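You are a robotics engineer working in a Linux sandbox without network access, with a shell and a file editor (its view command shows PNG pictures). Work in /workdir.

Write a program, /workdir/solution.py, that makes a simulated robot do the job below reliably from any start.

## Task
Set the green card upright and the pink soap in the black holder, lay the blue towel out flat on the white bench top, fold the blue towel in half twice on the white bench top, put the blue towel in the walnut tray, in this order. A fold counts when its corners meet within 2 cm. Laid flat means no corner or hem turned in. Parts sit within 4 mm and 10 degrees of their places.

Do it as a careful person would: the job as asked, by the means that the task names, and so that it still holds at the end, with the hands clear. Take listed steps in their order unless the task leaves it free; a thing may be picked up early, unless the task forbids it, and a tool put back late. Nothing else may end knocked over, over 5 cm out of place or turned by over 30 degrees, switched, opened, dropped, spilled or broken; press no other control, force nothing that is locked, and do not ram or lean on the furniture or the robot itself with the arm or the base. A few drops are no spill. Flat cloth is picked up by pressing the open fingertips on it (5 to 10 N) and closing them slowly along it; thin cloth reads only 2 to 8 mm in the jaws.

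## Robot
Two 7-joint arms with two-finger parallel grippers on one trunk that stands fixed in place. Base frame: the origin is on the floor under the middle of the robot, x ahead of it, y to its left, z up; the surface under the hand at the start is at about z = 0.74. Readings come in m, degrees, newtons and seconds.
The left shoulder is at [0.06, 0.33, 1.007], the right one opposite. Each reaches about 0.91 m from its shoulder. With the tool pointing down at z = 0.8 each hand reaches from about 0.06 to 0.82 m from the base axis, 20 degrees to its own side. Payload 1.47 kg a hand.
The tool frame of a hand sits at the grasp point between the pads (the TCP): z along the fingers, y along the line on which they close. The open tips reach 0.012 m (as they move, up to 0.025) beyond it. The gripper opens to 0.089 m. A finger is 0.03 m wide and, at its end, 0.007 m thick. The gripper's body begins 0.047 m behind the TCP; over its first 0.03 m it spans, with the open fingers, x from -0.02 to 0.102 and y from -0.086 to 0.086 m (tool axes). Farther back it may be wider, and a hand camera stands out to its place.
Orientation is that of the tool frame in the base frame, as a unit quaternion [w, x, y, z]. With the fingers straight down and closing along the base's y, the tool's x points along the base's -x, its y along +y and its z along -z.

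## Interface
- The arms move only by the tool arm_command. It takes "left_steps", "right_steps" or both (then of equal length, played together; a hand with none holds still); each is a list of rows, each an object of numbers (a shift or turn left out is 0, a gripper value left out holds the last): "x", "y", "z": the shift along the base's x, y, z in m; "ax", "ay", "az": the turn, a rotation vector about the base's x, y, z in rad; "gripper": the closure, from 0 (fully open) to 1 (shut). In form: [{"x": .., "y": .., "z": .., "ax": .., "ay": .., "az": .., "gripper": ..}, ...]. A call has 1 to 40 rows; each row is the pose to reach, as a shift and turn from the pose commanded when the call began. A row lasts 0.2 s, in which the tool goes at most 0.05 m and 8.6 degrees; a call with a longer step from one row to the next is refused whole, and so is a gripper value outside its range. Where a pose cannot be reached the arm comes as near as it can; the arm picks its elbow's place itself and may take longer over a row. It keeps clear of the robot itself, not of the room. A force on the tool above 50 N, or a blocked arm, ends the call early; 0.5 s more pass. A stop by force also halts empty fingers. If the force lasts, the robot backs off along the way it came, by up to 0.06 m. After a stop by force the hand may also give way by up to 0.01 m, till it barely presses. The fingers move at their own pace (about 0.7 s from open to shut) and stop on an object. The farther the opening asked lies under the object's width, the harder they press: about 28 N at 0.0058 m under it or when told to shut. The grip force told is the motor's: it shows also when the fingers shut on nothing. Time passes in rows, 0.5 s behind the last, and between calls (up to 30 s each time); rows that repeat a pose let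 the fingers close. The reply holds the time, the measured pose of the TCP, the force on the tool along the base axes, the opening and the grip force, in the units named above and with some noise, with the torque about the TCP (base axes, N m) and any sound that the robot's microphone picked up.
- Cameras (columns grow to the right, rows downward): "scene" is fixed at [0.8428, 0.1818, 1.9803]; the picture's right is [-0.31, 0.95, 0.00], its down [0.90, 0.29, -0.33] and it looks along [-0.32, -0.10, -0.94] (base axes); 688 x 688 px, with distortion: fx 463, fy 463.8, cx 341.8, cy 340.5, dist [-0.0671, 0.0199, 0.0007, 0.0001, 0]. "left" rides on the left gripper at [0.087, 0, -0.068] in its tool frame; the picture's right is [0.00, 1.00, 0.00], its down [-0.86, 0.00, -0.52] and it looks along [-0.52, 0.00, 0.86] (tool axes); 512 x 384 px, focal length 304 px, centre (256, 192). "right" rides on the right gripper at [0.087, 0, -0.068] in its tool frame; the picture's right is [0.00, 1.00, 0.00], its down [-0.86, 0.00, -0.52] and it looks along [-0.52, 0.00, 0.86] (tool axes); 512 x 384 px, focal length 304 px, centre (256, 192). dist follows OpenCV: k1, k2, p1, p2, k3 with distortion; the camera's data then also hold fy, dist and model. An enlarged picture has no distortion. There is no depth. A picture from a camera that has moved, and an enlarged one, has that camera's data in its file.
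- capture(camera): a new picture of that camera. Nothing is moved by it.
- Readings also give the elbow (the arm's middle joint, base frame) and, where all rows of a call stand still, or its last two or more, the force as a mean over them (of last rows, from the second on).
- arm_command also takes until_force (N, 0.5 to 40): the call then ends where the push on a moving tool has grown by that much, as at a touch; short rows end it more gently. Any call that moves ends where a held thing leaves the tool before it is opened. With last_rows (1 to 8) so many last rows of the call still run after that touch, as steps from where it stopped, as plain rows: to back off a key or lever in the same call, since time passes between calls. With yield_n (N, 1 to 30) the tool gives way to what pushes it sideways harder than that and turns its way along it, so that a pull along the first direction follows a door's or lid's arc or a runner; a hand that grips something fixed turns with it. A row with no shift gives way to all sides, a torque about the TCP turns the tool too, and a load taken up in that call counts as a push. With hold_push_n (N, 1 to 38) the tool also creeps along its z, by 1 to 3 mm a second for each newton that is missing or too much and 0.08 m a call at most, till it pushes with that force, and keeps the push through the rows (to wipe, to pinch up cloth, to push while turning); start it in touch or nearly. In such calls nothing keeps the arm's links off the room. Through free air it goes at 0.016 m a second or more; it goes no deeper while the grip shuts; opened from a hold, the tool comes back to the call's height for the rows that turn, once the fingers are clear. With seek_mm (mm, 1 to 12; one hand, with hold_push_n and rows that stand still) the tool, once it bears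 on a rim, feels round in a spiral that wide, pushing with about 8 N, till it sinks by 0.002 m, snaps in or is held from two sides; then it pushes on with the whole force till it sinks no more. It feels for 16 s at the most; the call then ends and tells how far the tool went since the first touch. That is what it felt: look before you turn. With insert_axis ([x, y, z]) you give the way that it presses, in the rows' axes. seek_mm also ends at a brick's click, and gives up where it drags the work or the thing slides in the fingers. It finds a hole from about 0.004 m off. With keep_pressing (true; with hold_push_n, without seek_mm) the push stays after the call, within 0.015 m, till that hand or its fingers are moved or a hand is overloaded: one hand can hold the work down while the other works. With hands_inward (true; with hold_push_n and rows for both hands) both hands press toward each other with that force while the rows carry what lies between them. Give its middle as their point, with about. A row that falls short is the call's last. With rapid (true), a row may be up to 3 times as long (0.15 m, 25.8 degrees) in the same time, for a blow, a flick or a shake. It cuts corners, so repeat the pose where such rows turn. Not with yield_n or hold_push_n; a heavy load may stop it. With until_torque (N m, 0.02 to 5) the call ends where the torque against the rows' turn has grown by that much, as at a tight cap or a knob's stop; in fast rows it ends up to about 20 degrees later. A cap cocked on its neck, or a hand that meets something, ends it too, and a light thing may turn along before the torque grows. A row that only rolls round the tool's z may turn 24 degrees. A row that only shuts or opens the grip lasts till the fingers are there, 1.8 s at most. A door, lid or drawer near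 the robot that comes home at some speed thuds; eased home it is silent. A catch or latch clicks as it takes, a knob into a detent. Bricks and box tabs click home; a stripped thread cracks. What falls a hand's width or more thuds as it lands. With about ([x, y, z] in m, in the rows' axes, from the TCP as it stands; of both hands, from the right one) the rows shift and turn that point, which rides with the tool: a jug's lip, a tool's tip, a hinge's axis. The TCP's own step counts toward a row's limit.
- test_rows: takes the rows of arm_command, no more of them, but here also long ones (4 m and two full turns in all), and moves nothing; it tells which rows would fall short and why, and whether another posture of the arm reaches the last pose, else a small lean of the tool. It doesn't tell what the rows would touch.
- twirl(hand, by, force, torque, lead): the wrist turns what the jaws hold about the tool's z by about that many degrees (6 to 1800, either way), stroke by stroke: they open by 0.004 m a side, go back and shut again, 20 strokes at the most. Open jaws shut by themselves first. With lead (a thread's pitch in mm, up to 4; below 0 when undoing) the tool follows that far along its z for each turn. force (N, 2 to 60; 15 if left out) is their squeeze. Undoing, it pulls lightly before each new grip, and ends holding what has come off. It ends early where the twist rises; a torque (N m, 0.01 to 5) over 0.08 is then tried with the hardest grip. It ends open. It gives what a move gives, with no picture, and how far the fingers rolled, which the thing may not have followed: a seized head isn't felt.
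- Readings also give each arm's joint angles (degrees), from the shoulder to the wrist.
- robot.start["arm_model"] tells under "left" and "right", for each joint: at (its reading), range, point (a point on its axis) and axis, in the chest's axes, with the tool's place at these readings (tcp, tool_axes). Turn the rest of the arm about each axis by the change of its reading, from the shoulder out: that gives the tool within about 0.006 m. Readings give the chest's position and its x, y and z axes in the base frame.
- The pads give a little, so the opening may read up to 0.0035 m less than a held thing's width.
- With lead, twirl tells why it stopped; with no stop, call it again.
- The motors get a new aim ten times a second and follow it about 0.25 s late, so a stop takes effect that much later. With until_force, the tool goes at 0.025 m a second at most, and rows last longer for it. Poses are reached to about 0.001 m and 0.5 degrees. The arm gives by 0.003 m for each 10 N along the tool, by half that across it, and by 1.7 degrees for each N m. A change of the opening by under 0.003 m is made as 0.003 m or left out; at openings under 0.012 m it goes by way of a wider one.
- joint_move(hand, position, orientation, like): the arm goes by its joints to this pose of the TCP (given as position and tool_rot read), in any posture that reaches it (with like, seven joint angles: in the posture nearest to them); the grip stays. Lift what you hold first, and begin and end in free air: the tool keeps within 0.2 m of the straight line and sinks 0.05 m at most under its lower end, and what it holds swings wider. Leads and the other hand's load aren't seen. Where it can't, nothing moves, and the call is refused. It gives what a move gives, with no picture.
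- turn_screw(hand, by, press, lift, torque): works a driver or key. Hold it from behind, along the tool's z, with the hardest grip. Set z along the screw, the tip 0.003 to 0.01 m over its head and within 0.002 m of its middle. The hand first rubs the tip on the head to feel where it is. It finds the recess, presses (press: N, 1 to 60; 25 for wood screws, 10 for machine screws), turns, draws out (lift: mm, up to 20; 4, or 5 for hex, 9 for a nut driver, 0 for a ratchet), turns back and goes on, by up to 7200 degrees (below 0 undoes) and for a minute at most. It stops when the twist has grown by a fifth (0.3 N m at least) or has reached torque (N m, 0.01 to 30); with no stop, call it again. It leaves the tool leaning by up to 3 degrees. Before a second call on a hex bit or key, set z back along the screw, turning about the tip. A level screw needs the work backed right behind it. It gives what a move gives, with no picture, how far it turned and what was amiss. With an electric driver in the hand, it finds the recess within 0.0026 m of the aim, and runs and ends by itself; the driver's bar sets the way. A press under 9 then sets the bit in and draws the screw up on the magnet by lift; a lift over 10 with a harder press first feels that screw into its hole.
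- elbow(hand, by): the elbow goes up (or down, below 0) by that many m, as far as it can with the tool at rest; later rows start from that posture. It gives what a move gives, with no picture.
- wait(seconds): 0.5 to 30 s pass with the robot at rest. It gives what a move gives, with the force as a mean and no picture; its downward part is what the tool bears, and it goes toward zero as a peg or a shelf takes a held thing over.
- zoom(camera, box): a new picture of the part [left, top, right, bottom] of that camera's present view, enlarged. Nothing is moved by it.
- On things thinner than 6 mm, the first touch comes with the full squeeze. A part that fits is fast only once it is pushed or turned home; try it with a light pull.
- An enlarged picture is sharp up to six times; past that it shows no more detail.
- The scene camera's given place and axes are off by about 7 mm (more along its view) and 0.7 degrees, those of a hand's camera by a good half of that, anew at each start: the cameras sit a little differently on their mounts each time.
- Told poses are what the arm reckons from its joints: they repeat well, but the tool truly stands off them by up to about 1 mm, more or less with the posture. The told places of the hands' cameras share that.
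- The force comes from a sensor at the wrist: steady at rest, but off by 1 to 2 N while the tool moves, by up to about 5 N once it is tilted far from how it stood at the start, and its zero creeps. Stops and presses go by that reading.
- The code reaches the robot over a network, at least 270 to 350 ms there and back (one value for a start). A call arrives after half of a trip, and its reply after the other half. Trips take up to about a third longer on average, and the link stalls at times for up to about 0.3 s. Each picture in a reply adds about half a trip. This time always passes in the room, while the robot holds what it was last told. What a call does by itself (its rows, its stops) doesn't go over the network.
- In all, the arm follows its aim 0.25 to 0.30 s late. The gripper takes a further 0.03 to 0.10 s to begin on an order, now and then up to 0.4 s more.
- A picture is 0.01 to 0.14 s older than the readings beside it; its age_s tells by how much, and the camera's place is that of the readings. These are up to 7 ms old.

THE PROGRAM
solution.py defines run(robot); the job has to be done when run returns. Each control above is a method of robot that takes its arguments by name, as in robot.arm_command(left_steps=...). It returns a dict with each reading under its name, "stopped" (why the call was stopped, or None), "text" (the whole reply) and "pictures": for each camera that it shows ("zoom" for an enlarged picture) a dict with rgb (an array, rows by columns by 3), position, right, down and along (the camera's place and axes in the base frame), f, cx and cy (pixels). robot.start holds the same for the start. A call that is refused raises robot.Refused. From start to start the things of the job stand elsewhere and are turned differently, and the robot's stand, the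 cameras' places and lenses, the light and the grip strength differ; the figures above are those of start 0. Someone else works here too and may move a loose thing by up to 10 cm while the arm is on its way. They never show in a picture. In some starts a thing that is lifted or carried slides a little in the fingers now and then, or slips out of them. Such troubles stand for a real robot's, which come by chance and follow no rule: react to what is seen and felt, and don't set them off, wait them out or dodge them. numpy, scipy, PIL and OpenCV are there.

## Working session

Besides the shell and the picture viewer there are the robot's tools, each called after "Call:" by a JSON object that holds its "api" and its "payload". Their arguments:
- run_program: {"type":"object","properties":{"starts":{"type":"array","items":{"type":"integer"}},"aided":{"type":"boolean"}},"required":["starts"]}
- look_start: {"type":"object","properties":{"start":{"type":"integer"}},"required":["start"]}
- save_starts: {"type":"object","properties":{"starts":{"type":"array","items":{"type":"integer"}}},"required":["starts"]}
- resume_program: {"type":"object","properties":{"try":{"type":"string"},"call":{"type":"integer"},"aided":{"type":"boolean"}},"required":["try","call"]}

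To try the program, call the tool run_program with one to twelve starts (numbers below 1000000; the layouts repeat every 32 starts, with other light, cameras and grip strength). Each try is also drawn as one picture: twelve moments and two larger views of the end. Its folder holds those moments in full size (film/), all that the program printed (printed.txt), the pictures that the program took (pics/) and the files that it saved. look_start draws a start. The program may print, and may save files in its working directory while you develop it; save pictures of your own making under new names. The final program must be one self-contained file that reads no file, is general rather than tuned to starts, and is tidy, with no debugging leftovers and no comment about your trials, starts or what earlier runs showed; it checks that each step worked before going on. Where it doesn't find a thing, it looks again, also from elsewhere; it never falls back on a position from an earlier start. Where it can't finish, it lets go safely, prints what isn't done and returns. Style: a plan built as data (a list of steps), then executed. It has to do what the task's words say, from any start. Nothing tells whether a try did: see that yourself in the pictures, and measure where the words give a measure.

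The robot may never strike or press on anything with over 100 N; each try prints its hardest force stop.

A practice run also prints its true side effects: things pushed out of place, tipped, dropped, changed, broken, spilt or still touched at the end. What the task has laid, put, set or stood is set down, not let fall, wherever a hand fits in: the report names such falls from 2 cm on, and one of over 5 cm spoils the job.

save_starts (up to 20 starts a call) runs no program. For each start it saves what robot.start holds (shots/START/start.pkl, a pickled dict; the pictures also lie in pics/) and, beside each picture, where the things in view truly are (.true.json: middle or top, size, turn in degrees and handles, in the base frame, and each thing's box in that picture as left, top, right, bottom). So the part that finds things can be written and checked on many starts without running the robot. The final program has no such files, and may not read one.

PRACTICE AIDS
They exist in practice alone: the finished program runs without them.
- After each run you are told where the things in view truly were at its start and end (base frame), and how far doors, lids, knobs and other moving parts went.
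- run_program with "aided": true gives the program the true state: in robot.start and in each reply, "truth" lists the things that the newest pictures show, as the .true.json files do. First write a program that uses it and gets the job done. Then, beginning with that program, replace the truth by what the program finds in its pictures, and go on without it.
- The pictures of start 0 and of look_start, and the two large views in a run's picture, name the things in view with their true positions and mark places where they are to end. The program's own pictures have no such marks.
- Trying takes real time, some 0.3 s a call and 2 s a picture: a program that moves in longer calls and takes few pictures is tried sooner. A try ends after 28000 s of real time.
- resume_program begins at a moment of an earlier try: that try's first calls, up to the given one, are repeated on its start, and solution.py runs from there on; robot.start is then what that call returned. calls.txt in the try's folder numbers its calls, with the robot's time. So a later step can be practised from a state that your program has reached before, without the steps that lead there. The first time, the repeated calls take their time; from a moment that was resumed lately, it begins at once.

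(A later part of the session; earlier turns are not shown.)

```bash
cd /workdir; cat src/c_view.py src/d_shape.py
```

```text
# ---------------------------------------------------------------- pictures

class View:
    """A picture with its camera."""

    def __init__(self, picture):
        self.rgb = np.ascontiguousarray(picture["rgb"])
        self.position = np.array(picture["position"], float)
        told = np.column_stack([picture["right"], picture["down"], picture["along"]])
        self.axes = Rotation.from_matrix(told).as_matrix()
        self.focal = np.array([picture["f"], picture.get("fy", picture["f"])], float)
        self.centre = np.array([picture["cx"], picture["cy"]], float) - 0.5
        self.dist = np.array(picture["dist"], float) if "dist" in picture else None
        self.size = np.array(self.rgb.shape[1::-1])
        self.clear = np.ones(self.rgb.shape[:2], np.uint8)
        self.cast = np.ones(3)

    def hide(self, points):
        """Marks the part of the picture that a convex solid covers."""
        hull = cv2.convexHull(np.round(np.clip(self.project(points), -1e4, 1e4)).astype(np.int32))
        cv2.fillConvexPoly(self.clear, hull, 0)

    @cached_property
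    def colour(self):
        """The picture smoothed and freed of its colour cast."""
        return (cv2.GaussianBlur(self.rgb.astype(np.float32), (0, 0), 0.8) + 4.0) / self.cast.astype(np.float32)

    @cached_property
    def red(self):
        return np.log(self.colour[..., 0] / self.colour[..., 1])

    @cached_property
    def blue(self):
        return np.log(self.colour[..., 2] / self.colour[..., 1])

    @cached_property
    def shade(self):
        """Brightness as a share of the brightness round about."""
        bright = self.colour.max(-1)
        step = max(1, round(0.006 * self.focal[0] * abs(self.axes[2, 2]) / (self.position[2] - TOP)))
        coarse = cv2.resize(bright, tuple((self.size // step).tolist()), interpolation=cv2.INTER_AREA)
        around = ndimage.gaussian_filter(ndimage.grey_closing(coarse, 25, mode="nearest"), 3, mode="nearest")
        return bright / cv2.resize(around, tuple(self.size.tolist()))

    def read(self, image, points):
        pixels = self.project(points)
        return ndimage.map_coordinates(image, [pixels[..., 1], pixels[..., 0]], output=np.float32, order=1)

    def project(self, points):
        local = (np.asarray(points, float) - self.position) @ self.axes
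        flat = local[..., :2] / np.maximum(local[..., 2:], 1e-4)
        if self.dist is not None:
            k1, k2, p1, p2, k3 = self.dist
            x, y = flat[..., 0], flat[..., 1]
            r2 = np.minimum(x * x + y * y, 1.5)
            radial = 1 + r2 * (k1 + r2 * (k2 + r2 * k3))
            flat = np.stack([x * radial + 2 * p1 * x * y + p2 * (r2 + 2 * x * x),
                             y * radial + p1 * (r2 + 2 * y * y) + 2 * p2 * x * y], -1)
        return flat * self.focal + self.centre

    def rays(self, pixels):
        flat = (np.asarray(pixels, float) - self.centre) / self.focal
        if self.dist is not None:
            flat = cv2.undistortPoints(flat.reshape(-1, 1, 2), np.eye(3), self.dist).reshape(flat.shape)
        return np.concatenate([flat, np.ones_like(flat[..., :1])], -1) @ self.axes.T

    def onto(self, pixels, z):
        """Where the rays of these pixels meet the level z."""
        rays = self.rays(pixels)
        return self.position + rays * ((z - self.position[2]) / rays[..., 2:])

    def inside(self, pixels, margin=0):
        return np.all((pixels >= margin) & (pixels <= self.size - 1 - margin), -1)


class Grid:
    """A level raster: columns run along x and rows along y."""

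    def __init__(self, low, high, cell):
        self.low, self.cell = np.array(low, float), cell
        self.shape = tuple(np.ceil((np.array(high) - self.low) / cell).astype(int)[::-1])

    def place(self, cells):
        return self.low + np.asarray(cells, float) * self.cell

    def index(self, xy):
        return (np.asarray(xy, float)[..., :2] - self.low) / self.cell

    def places(self, mask):
        return self.place(np.argwhere(mask)[:, ::-1])

    def read(self, image, xy, order=1, outside=0.0):
        cells = self.index(xy)
        return ndimage.map_coordinates(image, [np.atleast_1d(cells[..., 1]), np.atleast_1d(cells[..., 0])],
                                       output=np.float32, order=order, cval=outside)

    def from_above(self, view, z, image=None):
        """The picture laid onto the level z, and where it has pixels."""
        rows, columns = np.mgrid[:self.shape[0], :self.shape[1]]
        points = np.dstack([self.place(np.dstack([columns, rows])), np.full(self.shape, z)])
        pixels = view.project(points).astype(np.float32)
        laid = cv2.remap(view.rgb if image is None else image, pixels[..., 0], pixels[..., 1], cv2.INTER_LINEAR)
        return laid, view.inside(pixels)


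class Bench:
    """The bench top's rectangle."""

    SIZE = np.array([0.69, 1.39])

    def __init__(self, view):
        grid = Grid((-0.1, -1.5), (1.4, 1.5), 0.005)
        laid, seen = grid.from_above(view, TOP)
        light = laid.mean(-1) / np.percentile(laid[seen], 85)
        seen = ndimage.binary_erosion(seen, iterations=5)
        depth, length = np.round(self.SIZE / grid.cell).astype(int)
        rises = [np.clip(4 * ndimage.gaussian_filter(light, 1.6, order=order), -0.2, 0.2) * seen
                 for order in ((0, 1), (1, 0))]
        sides, ends = np.cumsum(rises[0], 0), np.cumsum(rises[1], 1)
        sides, ends = sides[length:] - sides[:-length], ends[:, depth:] - ends[:, :-depth]
        score = sides[:, :-depth] - 0.3 * sides[:, depth:] + ends[:-length] - ends[length:]
        self.low = grid.place(np.unravel_index(np.argmax(score), score.shape)[::-1])

    @property
    def high(self):
        return self.low + self.SIZE

    def margin(self, points):
        """How far inside the edge these points lie."""
        xy = np.asarray(points)[..., :2]
        return np.minimum(xy - self.low, self.high - xy).min(-1)


class Eyes:
    """The three cameras, with what has been learnt of their colour casts and mounts."""

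    FINGERTIPS = np.array([[0.0124, -0.0506, 0.012], [0.0124, 0.0506, 0.012]])

    def __init__(self, rig, pictures):
        self.rig = rig
        self.whole = {camera: View(picture) for camera, picture in pictures.items()}
        self.mount = {h: rig.tool(h).inverse() @ Frame(self.whole[h].position, self.whole[h].axes) for h in HANDS}
        self.cast = {camera: np.ones(3) for camera in pictures}
        self.offset = {camera: np.zeros(3) for camera in pictures}

    def correct(self, camera, view):
        view.cast = self.cast[camera]
        if camera == "scene":
            view.position = view.position + self.offset[camera]
            for solid in self.rig.solids("left") + self.rig.solids("right"):
                view.hide(solid)
            return view
        tool, opening = self.rig.tool(camera), self.rig.opening(camera)
        view.position = view.position + tool.axes @ self.offset[camera]
        for side in (-1, 1):
            inner, tip = side * (opening / 2 - 0.001), tip_reach(opening) + 0.001
            end = box_corners([(-0.017, inner, -0.035), (0.017, inner + side * 0.011, tip)])
            knuckle = box_corners([(-0.02, inner, -0.045), (0.02, inner + side * 0.035, -0.028)])
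            view.hide(tool.outward(np.vstack([end, knuckle])))
        return view

    def look(self, camera, points=None):
        """A new picture, enlarged to the part that holds these points."""
        if points is None:
            return self.correct(camera, View(self.rig.call("capture", camera=camera)["pictures"][camera]))
        whole = copy(self.whole[camera])
        if camera in HANDS:
            frame = self.rig.tool(camera) @ self.mount[camera]
            whole.position, whole.axes = frame.origin, frame.axes
        pixels = np.clip(whole.project(points), 0, whole.size)
        size = whole.size * np.clip(np.max(np.ptp(pixels, axis=0) / whole.size), 1 / 6, 1.0)
        low = np.clip((pixels.min(0) + pixels.max(0) - size) / 2, 0, whole.size - size)
        reply = self.rig.call("zoom", camera=camera, box=np.round(np.r_[low, low + size]).astype(int).tolist())
        return self.correct(camera, View(reply["pictures"]["zoom"]))

    def balance(self, camera, view, points):
        """Takes the colour seen at these points for white."""
        pixels = np.round(view.project(points)).astype(int)
        columns, rows = pixels[view.inside(pixels)].T
        white = np.median(view.rgb[rows, columns], axis=0) + 4.0
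        self.cast[camera] = white / white[1]

    def gauge(self, hand, view):
        """Finds the camera's true place on the hand from the open fingertips, seen against the bare bench."""
        tool, rays = self.rig.tool(hand), []
        for tip in self.FINGERTIPS:
            low = np.round(view.project(tool.outward(tip))).astype(int) - [45, 35]
            part = view.rgb[low[1]:low[1] + 70, low[0]:low[0] + 90].max(-1).astype(np.float32)
            part = cv2.resize(part, None, fx=4, fy=4, interpolation=cv2.INTER_LINEAR)
            labels = ndimage.label(part < (np.percentile(part, 2) + np.median(part)) / 2)[0]
            dark = labels == np.argmax(np.bincount(labels[-1, 60:-60], minlength=2)[1:]) + 1
            top = np.argmax(dark.sum(1) > 24)
            if not 8 < top < 260 or not 40 < dark[top + 7].sum() < 120:
                return False
            pixel = np.array([np.argwhere(dark[top + 2:top + 8])[:, 1].mean() + 0.5, top]) / 4 - 0.5 + low
            rays.append(unit(view.rays(pixel) @ tool.axes))
        normals = np.array([np.eye(3) - np.outer(ray, ray) for ray in rays])
        gaps = np.einsum("nij,nj->ni", normals, self.FINGERTIPS - tool.inward(view.position))
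        offset = np.linalg.solve(normals.sum(0), gaps.sum(0))
        if np.linalg.norm(offset) > 0.025 or np.abs(normals @ offset - gaps).max() > 0.0015:
            return False
        self.offset[hand] = self.offset[hand] + offset
        return True


# ---------------------------------------------------------------- rigid things

def pinkness(view):
    hue = np.clip(np.minimum(view.red / 0.3, (view.blue + 0.07) / 0.12), 0.0, 1.0) * (view.red < 0.7)
    return hue * np.clip(view.shade / 0.45, 0.0, 1.0) ** 2


def greenness(view):
    return np.clip(np.minimum(0.05 - view.red, -view.blue) / 0.28, 0.0, 1.0)


def blueness(view):
    return np.clip(np.minimum((view.blue - view.red) / 0.66, view.blue / 0.25), 0.0, 1.0)


def darkness(view):
    return np.clip(1.3 * (1.0 - view.shade), 0.0, None)


def brownness(view):
    return np.clip((view.red - view.blue) / 0.28, 0.0, 1.0)


def ray_hits(eye, points, box):
    spans = (box[:, None] - eye) / (points - eye + 1e-12)
    return spans.min(0).max(1) < spans.max(0).min(1)


class Shape:
    """A rigid thing as a set of boxes, with the colour that sets it off."""

    LEVEL = (0.05, 0.05, 1e-5, 1e-5, 1e-5, 1.0)
    REACHES = (0.016, 0.012, 0.008, 0.004, 0.003, 0.002, 0.002)

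    def __init__(self, name, boxes, colour, rounding=0.0, period=180, enough=0.5):
        self.name, self.colour = name, colour
        self.rounding, self.period, self.enough = rounding, period, enough
        self.boxes = np.array(boxes, float)
        self.bounds = np.array([self.boxes[:, 0].min(0), self.boxes[:, 1].max(0)])
        self.size = self.bounds[1] - self.bounds[0]
        self.edges = [self.box_edges(box + [[rounding], [-rounding]]) for box in self.boxes]

    def corners(self, frame, margin=0.0):
        return frame.outward(box_corners(self.bounds + [[-margin, -margin, 0.0], [margin, margin, 0.0]]))

    def points(self, frame):
        return frame.outward(np.vstack([edges[0] for edges in self.edges]))

    def box_edges(self, box):
        """Points along a box's edges, each with the normals of the two faces that meet there."""
        rows = []
        for axis, i, j in product(range(3), (0, 1), (0, 1)):
            first, second = (axis + 1) % 3, (axis + 2) % 3
            count = max(3, int(40 * (box[1, axis] - box[0, axis]) / self.size.max()))
            for along in np.linspace(box[0, axis], box[1, axis], count + 2)[1:-1]:
                row = np.zeros((3, 3))
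                row[0, [axis, first, second]] = along, box[i, first], box[j, second]
                row[1, first], row[2, second] = 2 * i - 1, 2 * j - 1
                rows.append(row)
        return np.array(rows).transpose(1, 0, 2)

    def outline(self, view, frame):
        """Points of the outline as the camera sees it, and their outward normals, in the thing's own axes."""
        eye = frame.inward(view.position)
        found = []
        for index, (points, first, second) in enumerate(self.edges):
            a, b = np.sum((points - eye) * first, 1), np.sum((points - eye) * second, 1)
            normals = first * np.abs(b)[:, None] + second * np.abs(a)[:, None]
            normals /= np.linalg.norm(normals, axis=1, keepdims=True) + 1e-12
            points = points + self.rounding * normals
            keep = a * b < 0
            for other in np.delete(self.boxes, index, 0):
                keep &= ~ray_hits(eye, points + 0.0005 * normals, other)
            found.append(np.hstack([points, normals])[keep])
        return np.hsplit(np.vstack(found), 2)

    def fit(self, view, frame, image, freedom=LEVEL):
        """Draws the outline onto the picture's edges. Returns the frame and the share of the outline that lies on them."""
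        pixel = np.linalg.norm(frame.origin - view.position) / view.focal[0]
        moved, share = np.zeros(6), 0.0
        for reach in self.REACHES:
            points, normals = self.outline(view, frame)
            count = max(4, int(2 * reach / pixel))
            offsets = np.arange(-count - 2, count + 3) * pixel / 2
            lines = frame.outward(points[:, None] + offsets[:, None] * normals[:, None])
            profile, seen = view.read(image, lines), view.read(view.clear, lines) > 0.99
            fall = (profile[:, :-4] - profile[:, 4:]) * (seen[:, :-4] & seen[:, 4:])
            offsets, rows = offsets[2:-2], np.arange(len(points))
            best = offsets[np.argmax(fall * (1 - 0.4 * np.abs(offsets) / offsets[-1]), 1)]
            peak = np.maximum(fall, 0) ** 2 * (np.abs(offsets - best[:, None]) < 1.6 * pixel) + 1e-12
            gaps = peak @ offsets / peak.sum(1)
            strength = np.clip((fall[rows, np.searchsorted(offsets, best)] - 0.06) / 0.12, 0.0, 1.0)
            if strength.sum() < 8:
                return frame, 0.0
            slopes = np.hstack([normals, np.cross(points, normals)])
            step, stiffness = np.zeros(6), (0.001 / np.array(freedom)) ** 2
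            for scale in (reach, reach / 3, max(reach / 6, pixel)):
                weights = strength / (1 + ((gaps - slopes @ step) / scale) ** 2)
                step = np.linalg.solve(slopes.T * weights @ slopes + np.diag(stiffness),
                                       slopes.T @ (weights * gaps) - stiffness * moved)
            frame, moved = frame @ Frame(step[:3], turn(step[3:])), moved + step
            on_edge = strength * (np.abs(gaps - slopes @ step) < max(0.001, 1.2 * pixel))
            share = on_edge.sum() / max(seen[:, count + 2].sum(), 0.35 * len(points))
        return frame, share

    def likeness(self, view, frame, colour):
        """How well the picture's colours suit the thing in that place, up to 1."""
        points = frame.outward(np.random.default_rng(0).uniform(*self.bounds, (200, 3)))
        seen = view.read(view.clear, points) > 0.99
        return min(1.0, view.read(colour, points)[seen].sum() / max(seen.sum(), 60) / 0.4)

    def guesses(self, view, colour, z, bench):
        """Frames on the picture's patches that have about this thing's colour and size."""
        labels = cv2.connectedComponents(cv2.dilate(((colour > 0.5) * view.clear).astype(np.uint8), None))[1]
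        for label, part in enumerate(ndimage.find_objects(labels), 1):
            pixels = np.argwhere(labels[part] == label)[:, ::-1] + [part[1].start, part[0].start]
            if len(pixels) < 30:
                continue
            places = view.onto(pixels, z + self.bounds[:, 2].mean())[:, :2]
            places = places[(bench.margin(places) > 0.008) & (view.rays(pixels)[:, 2] < 0)]
            if len(places) < 30:
                continue
            middle, sides, angle = cv2.minAreaRect(places.astype(np.float32))
            if 0.5 < max(sides) / self.size.max() < 1.9:
                yield from (Frame.level(at_height(middle, z), angle + yaw) for yaw in (0, 90))

    def find(self, view, z, bench, last=None):
        """The thing's frame where it shows in the picture, standing on the level z, or None."""
        colour = self.colour(view)
        guesses = [Frame.level(at_height(last.origin, z), last.yaw)] if last else []
        best, best_share = None, self.enough
        for guess in guesses + list(self.guesses(view, colour, z, bench)):
            frame, share = self.fit(view, guess, colour)
            share *= self.likeness(view, frame, colour)
            if share > best_share and bench.margin(frame.origin) > 0.02:
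                best, best_share = frame, share
        return best


class Hollow(Shape):
    """The floor of a hollow, as far as its rim lets it show."""

    REACHES = (0.009, 0.006, 0.003, 0.002)

    def outline(self, view, frame):
        eye, found = frame.inward(view.position), []
        for axis, side in product((0, 1), (0, 1)):
            normal = (2 * side - 1) * np.eye(3)[axis]
            line = np.linspace(*self.bounds, 24)[3:-3]
            line[:, axis] = self.bounds[side, axis]
            line[:, 2] = self.bounds[int((eye - line[0]) @ normal > 0), 2]
            found += [np.r_[point, normal] for point in line]
        return np.hsplit(np.array(found), 2)


class Holder(Shape):
    """A dark plate with a slot between two bars, and a pale recess with a rim."""

    SLOT = np.array([0.0, 0.0322, 0.016])
    RECESS = np.array([0.0, -0.018, 0.016])
    FLOOR = Hollow("recess", [RECESS + [(-0.0286, -0.0186, 0.0), (0.0286, 0.0186, 0.006)]], None)
    REACHES = (0.008, 0.006, 0.004, 0.003, 0.002, 0.002)

    def find(self, view, z, bench, last=None):
        frame = super().find(view, z, bench, last)
        if not frame or view.read(pinkness(view), frame.outward([self.RECESS]))[0] > 0.3:
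            return frame
        closer, share = self.FLOOR.fit(view, frame, view.shade, self.LEVEL[:5] + (0.01,))
        return closer if share > 0.7 else frame

    def pattern(self, xy):
        """1 where the holder is dark from above, 0 in the recess and around it."""
        plate, recess = np.abs(xy) < self.size[:2] / 2, np.abs(xy - self.RECESS[:2]) < [0.028, 0.018]
        return (plate.all(-1) & ~recess.all(-1)).astype(np.float32)

    def likeness(self, view, frame, colour):
        xy = np.array(list(product(np.arange(-0.064, 0.066, 0.004), np.arange(-0.058, 0.06, 0.004))))
        points = frame.outward(np.insert(xy, 2, 0.018, axis=1))
        seen = view.read(view.clear, points) > 0.99
        if seen.mean() < 0.3:
            return 0.0
        return min(1.0, np.corrcoef(self.pattern(xy[seen]), view.read(colour, points[seen]))[0, 1] / 0.75) ** 3

    def guesses(self, view, colour, z, bench):
        grid = Grid(bench.low - 0.05, bench.high + 0.05, 0.003)
        laid, seen = grid.from_above(view, z + 0.018, np.where(view.clear, colour, np.float32(0.5)))
        laid = np.where(seen & (bench.margin(grid.places(seen | True)) > 0).reshape(grid.shape), laid, 0.2)
        square = np.dstack(np.meshgrid(*[np.arange(-23, 24) * grid.cell] * 2))
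        peaks = []
        for yaw in range(0, 360, 10):
            template = self.pattern(square @ turn(UP * math.radians(yaw))[:2, :2])
            match = cv2.matchTemplate(laid.astype(np.float32), template, cv2.TM_CCOEFF)
            match *= np.maximum(cv2.matchTemplate(laid.astype(np.float32), template, cv2.TM_CCOEFF_NORMED), 0)
            _, score, _, cell = cv2.minMaxLoc(match)
            peaks.append((score, yaw, cell))
        return [Frame.level(at_height(grid.place(np.add(cell, 23)), z), yaw) for _, yaw, cell in sorted(peaks)[-4:]]


HOLDER = Holder("black holder", [[(-0.052, -0.046, 0.0), (0.052, 0.046, 0.016)],
                                 [(-0.052, 0.0184, 0.0), (0.052, 0.046, 0.03)],
                                 [(-0.033, -0.041, 0.016), (0.033, 0.005, 0.022)]], darkness, period=360, enough=0.3)
CARD = Shape("green card", [[(-0.045, -0.001, 0.0), (0.045, 0.001, 0.07)]], greenness)
SLOTTED_CARD = Shape("green card", [[(-0.045, -0.001, 0.014), (0.045, 0.001, 0.07)]], greenness)
SUNK_SOAP = Shape("pink soap", [[(-0.0275, -0.0175, 0.002), (0.0275, 0.0175, 0.019)]], pinkness, rounding=0.003)
SOAP = Shape("pink soap", [[(-0.0275, -0.0175, 0.0), (0.0275, 0.0175, 0.019)]], pinkness, rounding=0.003)
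TRAY = Shape("walnut tray", [[(-0.155, -0.1125, 0.0), (0.155, 0.1125, 0.024)]], brownness, enough=0.3)
```

```bash
cd /workdir; cat src/e_outline.py src/f_station.py
```

```text
# ---------------------------------------------------------------- the towel's silhouette

LENGTH, WIDTH = 0.44, 0.295


class Corner:
    """A corner of a silhouette, with the straight edges that leave it."""

    def __init__(self, tip, edges, lengths=(0.1, 0.1), blunt=0.0):
        self.tip, self.edges = np.array(tip, float), np.array(edges, float)
        self.lengths, self.blunt, self.covered = np.array(lengths), blunt, 0.0
        self.inward = unit(self.edges.sum(0))
        self.angle = math.degrees(math.acos(np.clip(self.edges[0] @ self.edges[1], -1.0, 1.0)))

    @property
    def doubt(self):
        """Near 0 for a free corner of the cloth itself; above 2 for what is more likely made by a fold."""
        return (((self.angle - 90) / 11) ** 2 + (max(self.blunt - 0.002, 0) / 0.002) ** 2
                + np.sum(np.maximum(0.045 - self.lengths, 0) / 0.012) + self.covered)


class Outline:
    """The silhouette of the blue cloth, seen from above."""

    STEP = 0.002

    def __init__(self, view, centre, half, z=TOP + 0.005):
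        self.grid = grid = Grid(np.asarray(centre)[:2] - half, np.asarray(centre)[:2] + half, max(0.001, half / 280))
        blue, seen = grid.from_above(view, z, blueness(view))
        self.seen = seen & (grid.from_above(view, z, view.clear)[0] > 0)
        self.light = np.log(grid.from_above(view, z, view.colour[..., 2])[0] + 1.0)
        labels, count = ndimage.label(ndimage.binary_opening((cv2.GaussianBlur(blue, (0, 0), 0.7) > 0.5) & seen))
        sizes = np.bincount(labels.ravel(), minlength=2)[1:]
        self.mask = ndimage.binary_fill_holes(labels == np.argmax(sizes) + 1)
        self.area = self.mask.sum() * grid.cell ** 2
        self.points = grid.places(self.mask)[::7]
        self.border = self.trace() if self.area > 4e-4 else np.zeros((0, 2))

    def trace(self):
        contour = max(cv2.findContours(self.mask.astype(np.uint8), cv2.RETR_EXTERNAL, cv2.CHAIN_APPROX_NONE)[0], key=len)
        line = self.grid.place(contour[::1 if cv2.contourArea(contour, True) > 0 else -1, 0])
        line = ndimage.gaussian_filter1d(line, 1.0, axis=0, mode="wrap")
        run = np.r_[0.0, np.cumsum(np.linalg.norm(np.diff(line, axis=0), axis=1))]
        return np.column_stack([np.interp(np.arange(0.0, run[-1], self.STEP), run, part) for part in line.T])

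    @cached_property
    def known(self):
        """Which points of the border are the cloth's edge, and not that of something in front."""
        clear = ndimage.binary_erosion(self.seen, iterations=4).astype(np.float32)
        return self.grid.read(clear, self.border, order=0) > 0.5

    def edge(self, index, sense):
        """The straight stretch of border that leaves a point: a point on it, its direction and its length."""
        order = (index + sense * np.arange(2, min(250, len(self.border) // 2))) % len(self.border)
        points, count = self.border[order], 5
        while count < len(points) and self.known[order[count]]:
            chord = points[count] - points[0]
            if np.abs((points[:count] - points[0]) @ across(unit(chord))).max() > 0.0008 + 0.03 * np.linalg.norm(chord):
                break
            count += 1
        near = points[:min(max(count - 2, 4), 22)]
        way = np.linalg.svd(near - near.mean(0))[2][0]
        return near.mean(0), way * np.sign(way @ (near[-1] - near[0])), (count + 1) * self.STEP

    @cached_property
    def corners(self):
        """The outward corners, the likeliest to be the cloth's own first."""
        if len(self.border) < 40:
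            return []
        before, after = self.border - np.roll(self.border, 5, 0), np.roll(self.border, -5, 0) - self.border
        bend = np.degrees(np.arctan2(before[:, 0] * after[:, 1] - before[:, 1] * after[:, 0], np.sum(before * after, 1)))
        steep = ndimage.gaussian_gradient_magnitude(self.light, 0.0015 / self.grid.cell) * 0.001 / self.grid.cell
        inner = ndimage.binary_erosion(self.mask, iterations=round(0.006 / self.grid.cell))
        places, steep = self.grid.places(inner), steep[inner]
        found = []
        for index in np.flatnonzero((bend > 40) & (bend == ndimage.maximum_filter1d(bend, 11, mode="wrap"))):
            if not self.known[(index + np.arange(-5, 6)) % len(bend)].all():
                continue
            (a, first, reach), (b, second, other_reach) = self.edge(index, 1), self.edge(index, -1)
            if abs(first @ second) > 0.87:
                continue
            tip = a + first * np.linalg.solve(np.column_stack([first, -second]), b - a)[0]
            corner = Corner(tip, (first, second), (reach, other_reach), np.linalg.norm(self.border - tip, axis=1).min())
            near = np.linalg.norm(places - tip, axis=1) < 0.048
            corner.covered = min(3.0, 30 * np.mean(steep[near] > 0.03)) if near.any() else 3.0
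            found.append(corner)
        return sorted(found, key=lambda corner: corner.doubt)


# ---------------------------------------------------------------- the workplace

class Station:
    """The robot at the bench, with what it knows of the things there."""

    LEVELS = {HOLDER: TOP, CARD: TOP + 0.008, SOAP: TOP, TRAY: TOP}

    def __init__(self, robot):
        self.rig = Rig(robot)
        self.eyes = Eyes(self.rig, robot.start["pictures"])
        self.bench = Bench(self.eyes.whole["scene"])
        self.things, self.held, self.pinching, self.last_view = {}, {}, {}, None
        self.clutter = self.heap = np.zeros((0, 2))

    def rest(self, hand, back=0.0):
        """A pose that leaves the view free and keeps off the walls."""
        side = 1 if hand == "left" else -1
        y = float(np.clip(0.52 * side, self.bench.low[1] - 0.1, self.bench.high[1] - 0.02))
        position = np.array([0.30 - back if abs(y) > 0.48 else 0.34 - back / 2, y, 1.0 + back])
        busy = hand in self.held or hand in self.pinching
        return Pose(position, self.rig.chain[hand].azimuth(position), opening=None if busy else 0.04)

    def park(self, hands=HANDS, back=0.0):
        goals = {h: self.rest(h, back) for h in hands if self.rig.miss(h, self.rest(h, back)) > 0.4}
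        if goals:
            self.rig.move({h: self.rig.route(h, goal, TOP + 0.14)[::2] for h, goal in goals.items()})
        for hand, goal in goals.items():
            if self.rig.miss(hand, goal) > 0.4 or abs(self.rig.joints(hand)[2]) > 25 and goal.opening:
                self.rig.unwind(hand, goal)

    def prepare(self):
        """Parks the arms, looks the bench over and gauges the hand cameras."""
        for hand in HANDS:
            self.rig.unwind(hand, self.rest(hand))
        view = self.eyes.look("scene")
        self.bench = Bench(view)
        self.eyes.balance("scene", view, self.level_points(self.bench.low, self.bench.high))
        self.survey()
        for hand in HANDS:
            self.gauge(hand)

    @staticmethod
    def level_points(low, high, count=30):
        return np.array([(x, y, TOP) for x, y in product(*np.linspace(low, high, count).T)])

    def survey(self):
        """Finds the things, the towel and whatever else stands on the bench, with the scene camera."""
        self.park()
        self.things, clutter, heap = {}, [], []
        for start in (0.0, 0.58):
            low = self.bench.low + [0.0, start]
            view = self.eyes.look("scene", self.level_points(low, low + [0.62, 0.81], 2))
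            for shape, level in self.LEVELS.items():
                frame = shape.find(view, level, self.bench)
                if frame and (shape not in self.things or view.inside(view.project(shape.corners(frame))).all()):
                    self.things[shape] = frame
            grid = Grid(low, low + [0.69, 0.81], 0.006)
            cloth = grid.from_above(view, TOP + 0.01, blueness(view))[0] > 0.5
            cloth = ndimage.binary_opening(cloth, iterations=3)
            odd = np.maximum(darkness(view), np.hypot(view.red, view.blue) / 0.3).astype(np.float32)
            odd = (grid.from_above(view, TOP + 0.02, odd)[0] > 0.5) & ~ndimage.binary_dilation(cloth, iterations=3)
            clutter.append(grid.places(ndimage.binary_opening(ndimage.binary_closing(odd))))
            heap.append(grid.places(cloth))
        self.clutter, self.heap = np.vstack(clutter), np.vstack(heap)
        self.clutter = self.clutter[self.bench.margin(self.clutter) > 0.03]
        for shape in set(self.things) - {CARD}:
            local = self.things[shape].inward(np.insert(self.clutter, 2, TOP, axis=1))[:, :2]
            self.clutter = self.clutter[np.any(np.abs(local) > shape.size[:2] / 2 + 0.022, axis=1)]

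    def align(self, seen, measured):
        """Shifts the scene camera, and all that it told, so that it agrees with a hand camera."""
        shift = at_height(measured.origin - seen.origin, 0.0)
        if np.linalg.norm(self.eyes.offset["scene"] + shift) < 0.05:
            self.eyes.offset["scene"] = self.eyes.offset["scene"] + shift
            self.things = {shape: Frame(frame.origin + shift, frame.axes) for shape, frame in self.things.items()}
            self.bench.low, self.clutter, self.heap = (xy + shift[:2] for xy in (self.bench.low, self.clutter, self.heap))

    def obstacles(self, but=()):
        """Points on everything hard that stands on the bench."""
        points = [shape.points(frame) for shape, frame in self.things.items() if shape not in but]
        return np.vstack(points + [np.insert(self.clutter, 2, TOP + z, axis=1) for z in (0.02, 0.07)])

    def free_spots(self, hand, room, but=()):
        """Places in easy reach with that much bare bench around them, the nearest to the hand first."""
        spots = self.level_points(self.bench.low, self.bench.high, 60)[:, :2]
        taken = np.vstack([self.obstacles(but)[:, :2], self.heap])
        space = np.minimum(KDTree(taken).query(spots)[0], self.bench.margin(spots))
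        if TRAY in self.things:
            space[np.linalg.norm(spots - self.things[TRAY].origin[:2], axis=1) < 0.15] = 0.0
        reach = np.linalg.norm(spots - self.rig.chain[hand].shoulder[:2], axis=1)
        cost = 20 * np.maximum(room - space, 0) + 20 * np.maximum(np.abs(reach - 0.48) - 0.21, 0)
        return spots[np.argsort(cost + np.linalg.norm(spots - self.rig.position(hand)[:2], axis=1))]

    def gauge(self, hand):
        for attempt, spot in enumerate(self.free_spots(hand, 0.11)[:120:30]):
            heading = self.rig.chain[hand].azimuth(spot) + 40 * attempt
            pose = Pose(at_height(spot + 0.02 * direction(heading), TOP + 0.035), heading, opening=MAX_OPENING)
            self.rig.travel({hand: self.rig.leaning(hand, pose)})
            view = self.eyes.look(hand)
            if self.eyes.gauge(hand, view):
                self.eyes.balance(hand, view, self.level_points(spot - 0.05, spot + 0.05))
                return self.park([hand])
        raise Trouble(f"the {hand} camera does not see its fingertips")

    def level(self, shape):
        """The height on which a thing stands."""
        seats = {CARD: Holder.SLOT, SOAP: Holder.RECESS}
        if shape in seats and shape in self.things and HOLDER in self.things:
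            if np.all(np.abs(self.things[HOLDER].inward(self.things[shape].origin)[:2]) < HOLDER.size[:2] / 2):
                return TOP + seats[shape][2]
        return self.LEVELS[shape]

    def sight(self, hand, shape):
        """Looks for a thing with a hand's camera, first closely and then widely."""
        last = self.things.get(shape)
        for part in [shape.corners(last, 0.03), None] if last else [None]:
            view = self.last_view = self.eyes.look(hand, part)
            if hand in self.held:
                load, grip = self.held[hand]
                view.hide(load.corners(self.rig.tool(hand) @ grip, 0.002))
            frame = shape.find(view, self.level(shape), self.bench, last)
            if frame:
                return frame
        return None

    def search(self, shape):
        """Looks for a thing again: with the arms further back, then from above with each hand."""
        others = dict(self.things)
        others.pop(shape, None)
        for back in (0.0, 0.1):
            self.park(back=back)
            for low in self.level_points(self.bench.low, self.bench.low + [0.2, 0.9], 2)[:, :2].tolist() + [None]:
                part = None if low is None else self.level_points(low, np.add(low, 0.5), 2)
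                frame = shape.find(self.eyes.look("scene", part), self.LEVELS[shape], self.bench)
                if frame:
                    self.things = {**others, shape: frame}
                    return
        self.things = others
        for y in np.linspace(self.bench.high[1] - 0.25, self.bench.low[1] + 0.25, 5):
            hand = "left" if y > 0 else "right"
            self.park([other(hand)])
            pose = Pose((self.bench.low[0] + 0.1, y, 1.05), 180.0 if y > 0 else -180.0)
            pose = pose.but(heading=self.rig.chain[hand].azimuth(pose.position) + 160 * np.sign(y))
            self.rig.move({hand: self.rig.route(hand, self.rig.leaning(hand, pose), 1.0)})
            frame = self.sight(hand, shape)
            if frame:
                self.things[shape] = frame
                return
        raise Trouble(f"the {shape.name} is not to be seen")

    def where(self, shape):
        if shape not in self.things:
            self.search(shape)
        return self.things[shape]

    def home_in(self, hand, shape, hover):
        """Hovers over a thing till the hand's camera finds it where it was expected."""
        for _ in range(6):
            expected = self.where(shape)
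            self.park([other(hand)])
            self.rig.travel({hand: hover(expected)}, TOP + 0.15)
            frame = self.sight(hand, shape)
            if not frame:
                del self.things[shape]
                continue
            if not self.eyes.offset["scene"].any():
                self.align(expected, frame)
            self.things[shape] = frame
            swing = abs(wrap(frame.yaw - expected.yaw, shape.period))
            if np.linalg.norm(frame.origin - expected.origin) < 0.008 and swing < 4:
                return frame
        raise Trouble(f"the {shape.name} does not stay in view")
```

```bash
cd /workdir; cat src/g_parts.py src/h_cloth.py
```

```text
# ---------------------------------------------------------------- the card and the soap

class Part:
    """A thing that goes into the holder, and how it is handled."""

    def __init__(self, shape, seat, sink, leeway, grasp_height, turns, spare, feel):
        self.shape, self.seat, self.sink, self.leeway = shape, seat, sink, leeway
        self.grasp_height, self.turns, self.spare, self.feel = grasp_height, turns, spare, feel

    def width(self, turn_by):
        return self.shape.size[0 if turn_by % 180 else 1]


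CARD_PART = Part(CARD, Holder.SLOT, sink=0.014, leeway=(0.0025, 0.004, 0.004), grasp_height=0.048, turns=(0, 180),
                 spare=0.02, feel=[(0, 0), (0, 1.2), (0, -1.2), (0, 2.4), (0, -2.4)])
SOAP_PART = Part(SOAP, Holder.RECESS, sink=0.0055, leeway=(0.004, 0.007, 0.004), grasp_height=0.0035,
                 turns=(90, 270, 0, 180), spare=0.013, feel=[(0, 0), (0, 0), (0, 1.5), (0, -1.5), (1.5, 0), (-1.5, 0)])


class Fitter:
    """Sets parts into the holder."""

    def __init__(self, station):
        self.station, self.rig, self.eyes = station, station.rig, station.eyes
        self.trued, self.depth_error = set(), 0.0

    def choose_hand(self, part):
        places = [self.station.where(shape).origin for shape in (part.shape, HOLDER)]
        reach = {h: max(np.linalg.norm((p - self.rig.chain[h].shoulder)[:2]) for p in places) for h in HANDS}
        return "left" if reach["left"] < max(0.69, reach["right"]) else "right"

    def awkwardness(self, hand, pose, opening, obstacles):
        roll = abs(self.rig.roll(hand, pose))
        return roll / 180 + 5 * (roll > 170) + 1000 * max(0.0, 0.006 - pose.clearance(obstacles, opening))

    def grasp(self, hand, part, frame):
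        """The best pose in which to take a part, and by how much it is turned against the part."""
        obstacles = self.station.obstacles([part.shape]) if part.shape is SOAP else []
        options = []
        for turn_by in part.turns:
            opening = part.width(turn_by) + part.spare
            pose = Pose(frame.outward(UP * part.grasp_height), frame.yaw + turn_by, opening=opening)
            pose = self.rig.leaning(hand, pose)
            uneven = opening * abs(pose.axes[2, 1])
            cost = self.awkwardness(hand, pose, opening, obstacles) + 2 * (turn_by not in part.turns[:2]) + 500 * uneven
            options.append((cost, turn_by, pose.but(UP * max(0.0, uneven / 2 - 0.003), opening=opening)))
        return min(options, key=lambda option: option[:2])[1:]

    def take(self, hand, part, lift=0.03):
        """Grips and lifts a part. Returns whether this grasp will do for setting it in."""
        def hover(frame):
            height = max(frame.origin[2] + part.shape.size[2] + 0.03, TOP + 0.09)
            return self.grasp(hand, part, frame)[1].but(z=height, opening=0.075)

        frame = self.station.home_in(hand, part.shape, hover)
        turn_by, pose = self.grasp(hand, part, frame)
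        above = pose.but(z=frame.origin[2] + part.shape.size[2] + 0.008, opening=pose.opening)
        self.rig.go({hand: self.rig.route(hand, above.but(z=self.rig.position(hand)[2], opening=pose.opening), 0) + [above]}, 0.12)
        if self.rig.move({hand: [pose]}, 0.025, until_force=6):
            raise Trouble(f"the fingers met something beside the {part.shape.name}")
        self.rig.play({hand: [pose.but(opening=part.width(turn_by) + gap) for gap in (0.009, 0.005)]
                       + [pose.but(opening=max(0.0, part.width(turn_by) - 0.008))] * 3})
        upright = Pose(UP * (pose.position[2] - frame.origin[2]), turn_by,
                       (pose.lean @ direction(pose.heading)) * direction(turn_by))
        self.station.held[hand], self.depth_error = (part.shape, upright.tool.inverse()), 0.0
        self.measure_grip(hand, part)
        if part.shape is SOAP:
            self.depth_error = self.station.held[hand][1].origin[2] - upright.tool.inverse().origin[2]
            self.station.held[hand] = part.shape, upright.tool.inverse()
        self.rig.go({hand: [self.rig.leaning(hand, pose.but(UP * lift))]}, 0.06)
        del self.station.things[part.shape]
        return turn_by in part.turns[:2]

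    def measure_grip(self, hand, part):
        """Sees anew how a part sits between the fingers."""
        tool = self.rig.tool(hand)
        expected = tool @ self.station.held[hand][1]
        view = self.eyes.look(hand, part.shape.corners(expected, 0.012))
        if part.shape is SOAP:
            view.clear[:] = 1
        frame, share = part.shape.fit(view, expected, part.shape.colour(view), (0.004, 0.004, 0.002, 0.02, 0.02, 0.005))
        log('in hand', share, (tool.inverse() @ frame).origin * 1000, np.degrees(turn_vector(expected.axes.T @ frame.axes)))  # DEV
        if share < 0.3 or self.rig.opening(hand) < min(part.shape.size[:2]) - 0.005:
            del self.station.held[hand]
            raise Trouble(f"the {part.shape.name} is not in the hand")
        self.station.held[hand] = part.shape, Frame(-UP * self.depth_error, np.eye(3)) @ tool.inverse() @ frame

    def seating(self, hand, part, holder):
        """The pose of the hand that puts the held part in its seat."""
        def cost(pose):
            if part.shape is CARD:
                return self.awkwardness(hand, pose, 0.0, [])
            return self.awkwardness(hand, pose, 0.0, []) + 2 * (direction(pose.heading) @ holder.axes[:2, 1] > 0)

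        grip = self.station.held[hand][1]
        return min((Pose.of(holder @ Frame.level(part.seat, yaw) @ grip.inverse()) for yaw in (0, 180)), key=cost)

    def lower(self, hand, pose, height):
        """Lowers a held part, gently from that height above a pose on. Returns how far above the pose it ends."""
        start = pose.but(UP * height)
        self.rig.go({hand: [pose.but(z=self.rig.position(hand)[2]), start, start]}, 0.08)
        self.rig.go({hand: [start]})
        self.rig.move({hand: [pose.but(UP * -0.002)]}, 0.008, until_force=3.5)
        log('lowered', (self.rig.position(hand) - pose.position) * 1000, self.rig.force(hand), str(self.rig.state['stopped'])[:20])  # DEV
        return self.rig.position(hand)[2] - pose.position[2]

    def release(self, hand, part, frame):
        pose, width = self.rig.pose(hand), self.rig.opening(hand)
        self.rig.play({hand: [pose.but(opening=width + share * part.spare) for share in (0.3, 0.6, 1.0, 1.0)]})
        del self.station.held[hand]
        self.station.things[part.shape] = frame
        self.rig.go({hand: [self.rig.leaning(hand, pose.but(z=TOP + 0.11))]}, 0.12)

    def set_aside(self, hand, part):
        """Puts a held part down where the hand can take it from any side."""
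        grip = self.station.held[hand][1]
        frame = Frame.level(at_height(self.station.free_spots(hand, 0.1)[0], TOP), (self.rig.tool(hand) @ grip).yaw)
        pose = Pose.of(frame @ grip.inverse())
        self.rig.travel({hand: pose.but(UP * 0.03)}, TOP + 0.13)
        self.lower(hand, pose, 0.006)
        self.release(hand, part, frame)

    def true_up(self, hand):
        """Corrects the hand camera's distance from the fingertips by what two opposite views of the holder disagree in."""
        line = unit(Eyes.FINGERTIPS.mean(0) - self.eyes.mount[hand].origin)
        for _ in range(3):
            places, drifts = [], []
            for roll in (-80, 80) if self.rig.roll(hand, self.rig.pose(hand)) < 0 else (80, -80):
                def hover(at):
                    heading = self.rig.chain[hand].azimuth(at.origin) + roll
                    return self.rig.leaning(hand, Pose(at_height(at.origin, TOP + 0.11), heading, opening=MAX_OPENING))

                places.append(self.station.home_in(hand, HOLDER, hover).outward(Holder.RECESS))
                ray, shift = places[-1] - self.station.last_view.position, self.rig.tool(hand).axes @ line
                drifts.append(shift - ray * shift[2] / ray[2])
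            gap, drift = places[1] - places[0], drifts[0] - drifts[1]
            distance = gap @ drift / (drift @ drift)
            log('true up', distance * 1000, (distance * drift - gap) * 1000)  # DEV
            if abs(distance) < 0.012 and np.linalg.norm(distance * drift - gap) < 0.004:
                self.eyes.offset[hand] = self.eyes.offset[hand] + distance * line
                self.trued.add(hand)
                return

    def slide_card(self, hand):
        """Shifts the card along the slot by as much as it was seen to be off."""
        seat = self.station.things[HOLDER] @ Frame.level(Holder.SLOT, 0)
        error = seat.inward(self.station.things[CARD].origin)[0] * seat.axes[:, 0]
        self.take(hand, CARD_PART, lift=0.004)
        self.lower(hand, self.rig.pose(hand).but(-error - UP * 0.004), 0.004)
        self.release(hand, CARD_PART, seat)

    def place(self, part):
        hand = self.choose_hand(part)
        if hand not in self.trued:
            self.true_up(hand)
        if part.shape is CARD and self.station.level(CARD) == TOP + part.seat[2]:
            return self.slide_card(hand)
        if not self.take(hand, part):
            self.set_aside(hand, part)
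            self.take(hand, part)
        for offset in part.feel:
            holder = self.station.home_in(hand, HOLDER, lambda at: self.seating(hand, part, at).but(z=TOP + 0.1))
            self.measure_grip(hand, part)
            dev_parts(self, hand, part, holder)  # DEV
            pose = self.seating(hand, part, holder).but(holder.axes[:, :2] @ offset / 1000)
            if self.lower(hand, pose, part.sink + 0.004) < 0.55 * part.sink:
                return self.release(hand, part, holder @ Frame.level(part.seat, 0))
            self.rig.go({hand: [pose.but(z=TOP + 0.1)]}, 0.08)
        raise Trouble(f"the {part.shape.name} does not go into the holder")

    def seated(self, part):
        """Whether a hand's camera shows the part in its seat."""
        station, hand = self.station, self.choose_hand(part)
        if station.level(part.shape) != TOP + part.seat[2]:
            return False

        def hover(holder):
            poses = [Pose(at_height(holder.outward(part.seat), TOP + 0.125), holder.yaw + turn_by, opening=MAX_OPENING)
                     for turn_by in (-90, -65, -115)]
            return self.rig.leaning(hand, next(p for p in poses if abs(self.rig.roll(hand, p)) < 168))

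        seat = station.home_in(hand, HOLDER, hover) @ Frame.level(part.seat, 0)
        view = self.eyes.look(hand, part.shape.corners(seat, 0.02))
        shape, play = (SLOTTED_CARD, 0.02) if part.shape is CARD else (SUNK_SOAP, 0.003)
        frame, share = shape.fit(view, seat, shape.colour(view), (0.01, 0.003, 0.002, play, 0.03, 0.1))
        middle = seat.inward(frame.outward(UP * shape.bounds[1, 2] / 2)) - UP * shape.bounds[1, 2] / 2
        log('seated', part.shape.name, share, middle * 1000, frame.tilt, wrap(frame.yaw - seat.yaw))  # DEV
        if share < 0.5:
            del station.things[part.shape]
            return False
        station.things[part.shape] = Frame.level(at_height(frame.origin, seat.origin[2]), frame.yaw)
        return np.all(np.abs(middle) < part.leeway) and frame.tilt < 7.5 and abs(wrap(frame.yaw - seat.yaw)) < 7


# ---------------------------------------------------------------- handling cloth

SIDE = {"left": 1, "right": -1}


class Pinch:
    """Where and how cloth is taken. The fingers close across `inward`, which points from the grip into the held edge."""

    def __init__(self, place, inward, opening=0.04, force=6.0, tilt=(0.0, 0.0)):
        self.place, self.inward = np.array(place, float), np.array(inward, float)
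        self.opening, self.force, self.tilt = opening, force, np.array(tilt, float)

    @classmethod
    def corner(cls, corner):
        return cls(corner.tip + 0.032 * corner.inward, corner.inward)

    @classmethod
    def hem(cls, corner, along):
        """Across the one of a corner's hems that runs nearest to `along`."""
        hem, side = sorted(corner.edges, key=lambda edge: -edge @ along)
        return cls(corner.tip + 0.017 * hem + 0.014 * side, hem)


class Cloth:
    """Sees, pinches, carries and lays the towel."""

    def __init__(self, station):
        self.station, self.rig, self.eyes = station, station.rig, station.eyes
        self.holding = station.pinching
        self.centre = None

    def look(self):
        """The towel's silhouette in the scene camera, with the free hands out of the way."""
        self.station.park([h for h in HANDS if h not in self.holding])
        for _ in range(3):
            if self.centre is None:
                self.centre = self.find()
            view = self.eyes.look("scene", self.station.level_points(self.centre - 0.27, self.centre + 0.27, 2))
            outline = Outline(view, self.centre, 0.36)
            dev_outline(self, view, outline)  # DEV
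            if outline.area < 0.008:
                self.centre = None
                continue
            self.centre = (outline.border.min(0) + outline.border.max(0)) / 2
            if view.inside(view.project(np.insert(outline.border, 2, TOP, axis=1)), 3).mean() > 0.97:
                break
        if self.centre is None:
            raise Trouble("the blue towel is not to be seen")
        self.station.heap = outline.points[::9]
        return outline

    def find(self):
        bench = self.station.bench
        for back in (0.0, 0.1):
            self.station.park([h for h in HANDS if h not in self.holding], back)
            outline = Outline(self.eyes.look("scene"), (bench.low + bench.high) / 2, 0.72)
            if outline.area > 0.008:
                return outline.points.mean(0)
        raise Trouble("the blue towel is not to be seen")

    def site(self, length, width, reaches, overhang=0.0):
        """The best place for a rectangle of cloth, whose near end may overhang. Each of `reaches` is a hand, a point
        of the rectangle, and how far from the shoulder that point should lie at most."""
        station, bench = self.station, self.station.bench
        grid = Grid(bench.low - 0.4, bench.high + 0.2, 0.005)
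        cells = grid.places(np.ones(grid.shape, bool))
        hard = KDTree(station.obstacles([TRAY])[:, :2]).query(cells, distance_upper_bound=0.2)[0]
        tray = np.abs(station.where(TRAY).inward(np.insert(cells, 2, TOP, axis=1))[:, :2]) - TRAY.size[:2] / 2
        room = np.minimum(hard - 0.008, tray.max(1)).reshape(grid.shape).astype(np.float32)
        rim = np.array([(x, y) for x, y in product(np.linspace(-1, 1, 17), np.linspace(-1, 1, 13))
                        if max(abs(x), abs(y)) == 1 or y == 0]) * [length / 2, width / 2]
        centres = bench.low + np.array(list(product(np.arange(0.0, 0.42, 0.01), np.arange(0.3, 1.05, 0.01))))
        options = []
        for yaw in range(-45, 46, 5):
            axes = turn(UP * math.radians(yaw))[:2, :2]
            points = centres[:, None] + rim @ axes.T
            space = grid.read(room, points).min(1)
            margin = bench.margin(points[:, rim[:, 0] >= overhang - length / 2]).min(1)
            cost = (30 * np.maximum(0.012 - space, 0) - 3 * np.minimum(space, 0.06) + 0.003 * abs(yaw)
                    + 30 * np.maximum(0.02 - margin, 0) + 10 * np.maximum(0.27 - points[..., 0].min(1), 0))
            for hand, point, limit in reaches:
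                reach = np.linalg.norm(centres + axes @ point - self.rig.chain[hand].shoulder[:2], axis=1)
                cost += 2 * np.maximum(reach - limit + 0.1, 0) + 20 * np.maximum(reach - limit, 0)
            options.append((cost.min(), yaw, centres[cost.argmin()]))
        cost, yaw, centre = min(options, key=lambda option: option[0])
        log('  site', length, round(cost, 2), yaw, centre)  # DEV
        return Frame.level(at_height(centre, TOP), yaw)

    def approach(self, hand, pinch, prefer=0):
        """The better of the two poses for a pinch, after its cost; above 10 it is not to be had."""
        options, obstacles = [], self.station.obstacles()
        for facing in (180, 0):
            pose = Pose(at_height(pinch.place, TOP + 0.008), angle_of(pinch.inward) + facing, pinch.tilt, pinch.opening)
            pose = self.rig.leaning(hand, pose)
            lean, roll = pose.lean - pinch.tilt, abs(self.rig.roll(hand, pose))
            cost = (roll / 180 + 0.3 * max(roll - 160, 0) + 10 * (roll > 172) + (facing == prefer)
                    + (np.linalg.norm(lean) / 9) ** 2 + (lean @ across(pinch.inward) / 4.5) ** 2
                    + 1500 * max(0.008 - pose.clearance(obstacles, pinch.opening), 0)
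                    + 500 * max(0.022 - self.station.bench.margin(pinch.place), 0))
            for holder in self.holding:
                cost += 500 * max(0.02 - pose.clearance(np.vstack(self.rig.solids(holder)[-3:]), pinch.opening), 0)
            options.append((cost, facing, pose))
        return min(options, key=lambda option: option[0])

    def close_look(self, hand, corner, z=TOP + 0.005):
        """A corner as the hand's camera shows it, or None where it is not near its expected place."""
        view = self.eyes.look(hand, self.station.level_points(corner.tip - 0.075, corner.tip + 0.075, 2))
        outline = Outline(view, corner.tip, 0.1, z)
        near = [c for c in outline.corners if np.linalg.norm(c.tip - corner.tip) < 0.035 and c.inward @ corner.inward > 0.85]
        dev_corner(self, hand, view, outline, corner, near)  # DEV
        return near[0] if near else None

    def take_corners(self, corners, grip):
        """Hovers over corners, looks at them closely and pinches each as `grip` says."""
        choice = {h: self.approach(h, grip(h, corner)) for h, corner in corners.items()}
        self.rig.travel({h: pose.but(z=TOP + 0.1, opening=pose.opening) for h, (_, _, pose) in choice.items()})
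        closer = {h: self.close_look(h, corner) for h, corner in corners.items()}
        if not all(closer.values()):
            raise Trouble("a corner of the towel is not where it was")
        self.pinch({h: grip(h, corner) for h, corner in closer.items()}, {h: c[1] for h, c in choice.items()})

    def pinch(self, pinches, facings):
        poses = {h: self.rig.leaning(h, Pose(at_height(p.place, TOP + 0.008), angle_of(p.inward) + facings[h], p.tilt))
                 for h, p in pinches.items()}
        self.rig.go({h: [pose.but(z=TOP + 0.07, opening=pinches[h].opening), pose] for h, pose in poses.items()}, 0.12)
        self.squeeze(pinches, facings)

    def squeeze(self, pinches, facings):
        """Presses the open fingertips on the cloth and closes them slowly."""
        rows = {h: [self.rig.pose(h).but(opening=p.opening * share) for share in (1, 1, 1, 1, 0.75, 0.5, 0.25, 0)]
                for h, p in pinches.items()}
        self.holding.update(facings)
        self.rig.play(rows, hold_push_n=max(p.force for p in pinches.values()))
        show(self.rig, 'pinched')  # DEV
        self.check_grips()

    def check_grips(self):
        if any(self.rig.opening(h) < 0.0018 for h in self.holding):
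            raise Trouble("the fingers hold no cloth")

    def let_go(self, hands, opening=0.04):
        poses = {h: self.rig.pose(h) for h in hands}
        for hand in hands:
            self.holding.pop(hand, None)
        self.rig.move({h: [pose.but(opening=opening)] * 3 + [self.rig.leaning(h, pose.but(z=max(TOP + 0.13, pose.position[2])))]
                       for h, pose in poses.items()}, 0.18)

    def hold(self, middle, yaw, span, twist=0.0):
        """The holding hands' poses for an edge with that middle and span, square to the direction `yaw`."""
        poses = {}
        for hand, facing in self.holding.items():
            position = middle + at_height(SIDE[hand] * span / 2 * across(direction(yaw)), 0.0)
            pose = Pose(position, yaw - 90 * SIDE[hand] + facing + twist)
            roll = self.rig.roll(hand, pose)
            poses[hand] = self.rig.leaning(hand, pose.but(heading=pose.heading - roll + np.clip(roll, -155, 155)))
        return poses

    def edge(self):
        """The middle, direction and span of what the hands hold."""
        places = [self.rig.position(h) for h in HANDS if h in self.holding]
        line = places[0] - places[-1]
        return np.mean(places, 0), angle_of(line) - 90, np.linalg.norm(line[:2])

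    def carry(self, stops, speed=0.2, twist=0.0):
        """Takes what is held through these stops: each a middle, a direction and a span."""
        (middle, yaw, span), path = self.edge(), []
        yaw = yaw if len(self.holding) == 2 else stops[0][1]
        for next_middle, next_yaw, next_span in stops:
            swing = wrap(next_yaw) - wrap(yaw)
            count = math.ceil(max(np.linalg.norm(next_middle - middle) / 0.08, abs(swing) / 20, 1))
            path += [self.hold(middle + share * (next_middle - middle), yaw + share * swing,
                               span + share * (next_span - span), twist) for share in np.linspace(0, 1, count + 1)[1:]]
            middle, yaw, span = next_middle, next_yaw, next_span
        self.rig.go({h: [poses[h] for poses in path] for h in self.holding}, speed)
        self.check_grips()

    def raise_grips(self, z=TOP + 0.11):
        self.rig.go({h: [self.rig.leaning(h, self.rig.pose(h).but(z=max(z, self.rig.position(h)[2])))] for h in self.holding}, 0.15)
        self.check_grips()

    def stretch(self, limit):
        """Draws the hands apart till the cloth is taut. Returns the span."""
        middle, yaw, _ = self.edge()
        stopped = self.rig.move({h: [pose] for h, pose in self.hold(middle, yaw, limit).items()}, 0.02, until_force=2)
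        show(self.rig, f'stretched {self.edge()[2]:.3f}')  # DEV
        self.check_grips()
        return self.edge()[2] if stopped else limit
```

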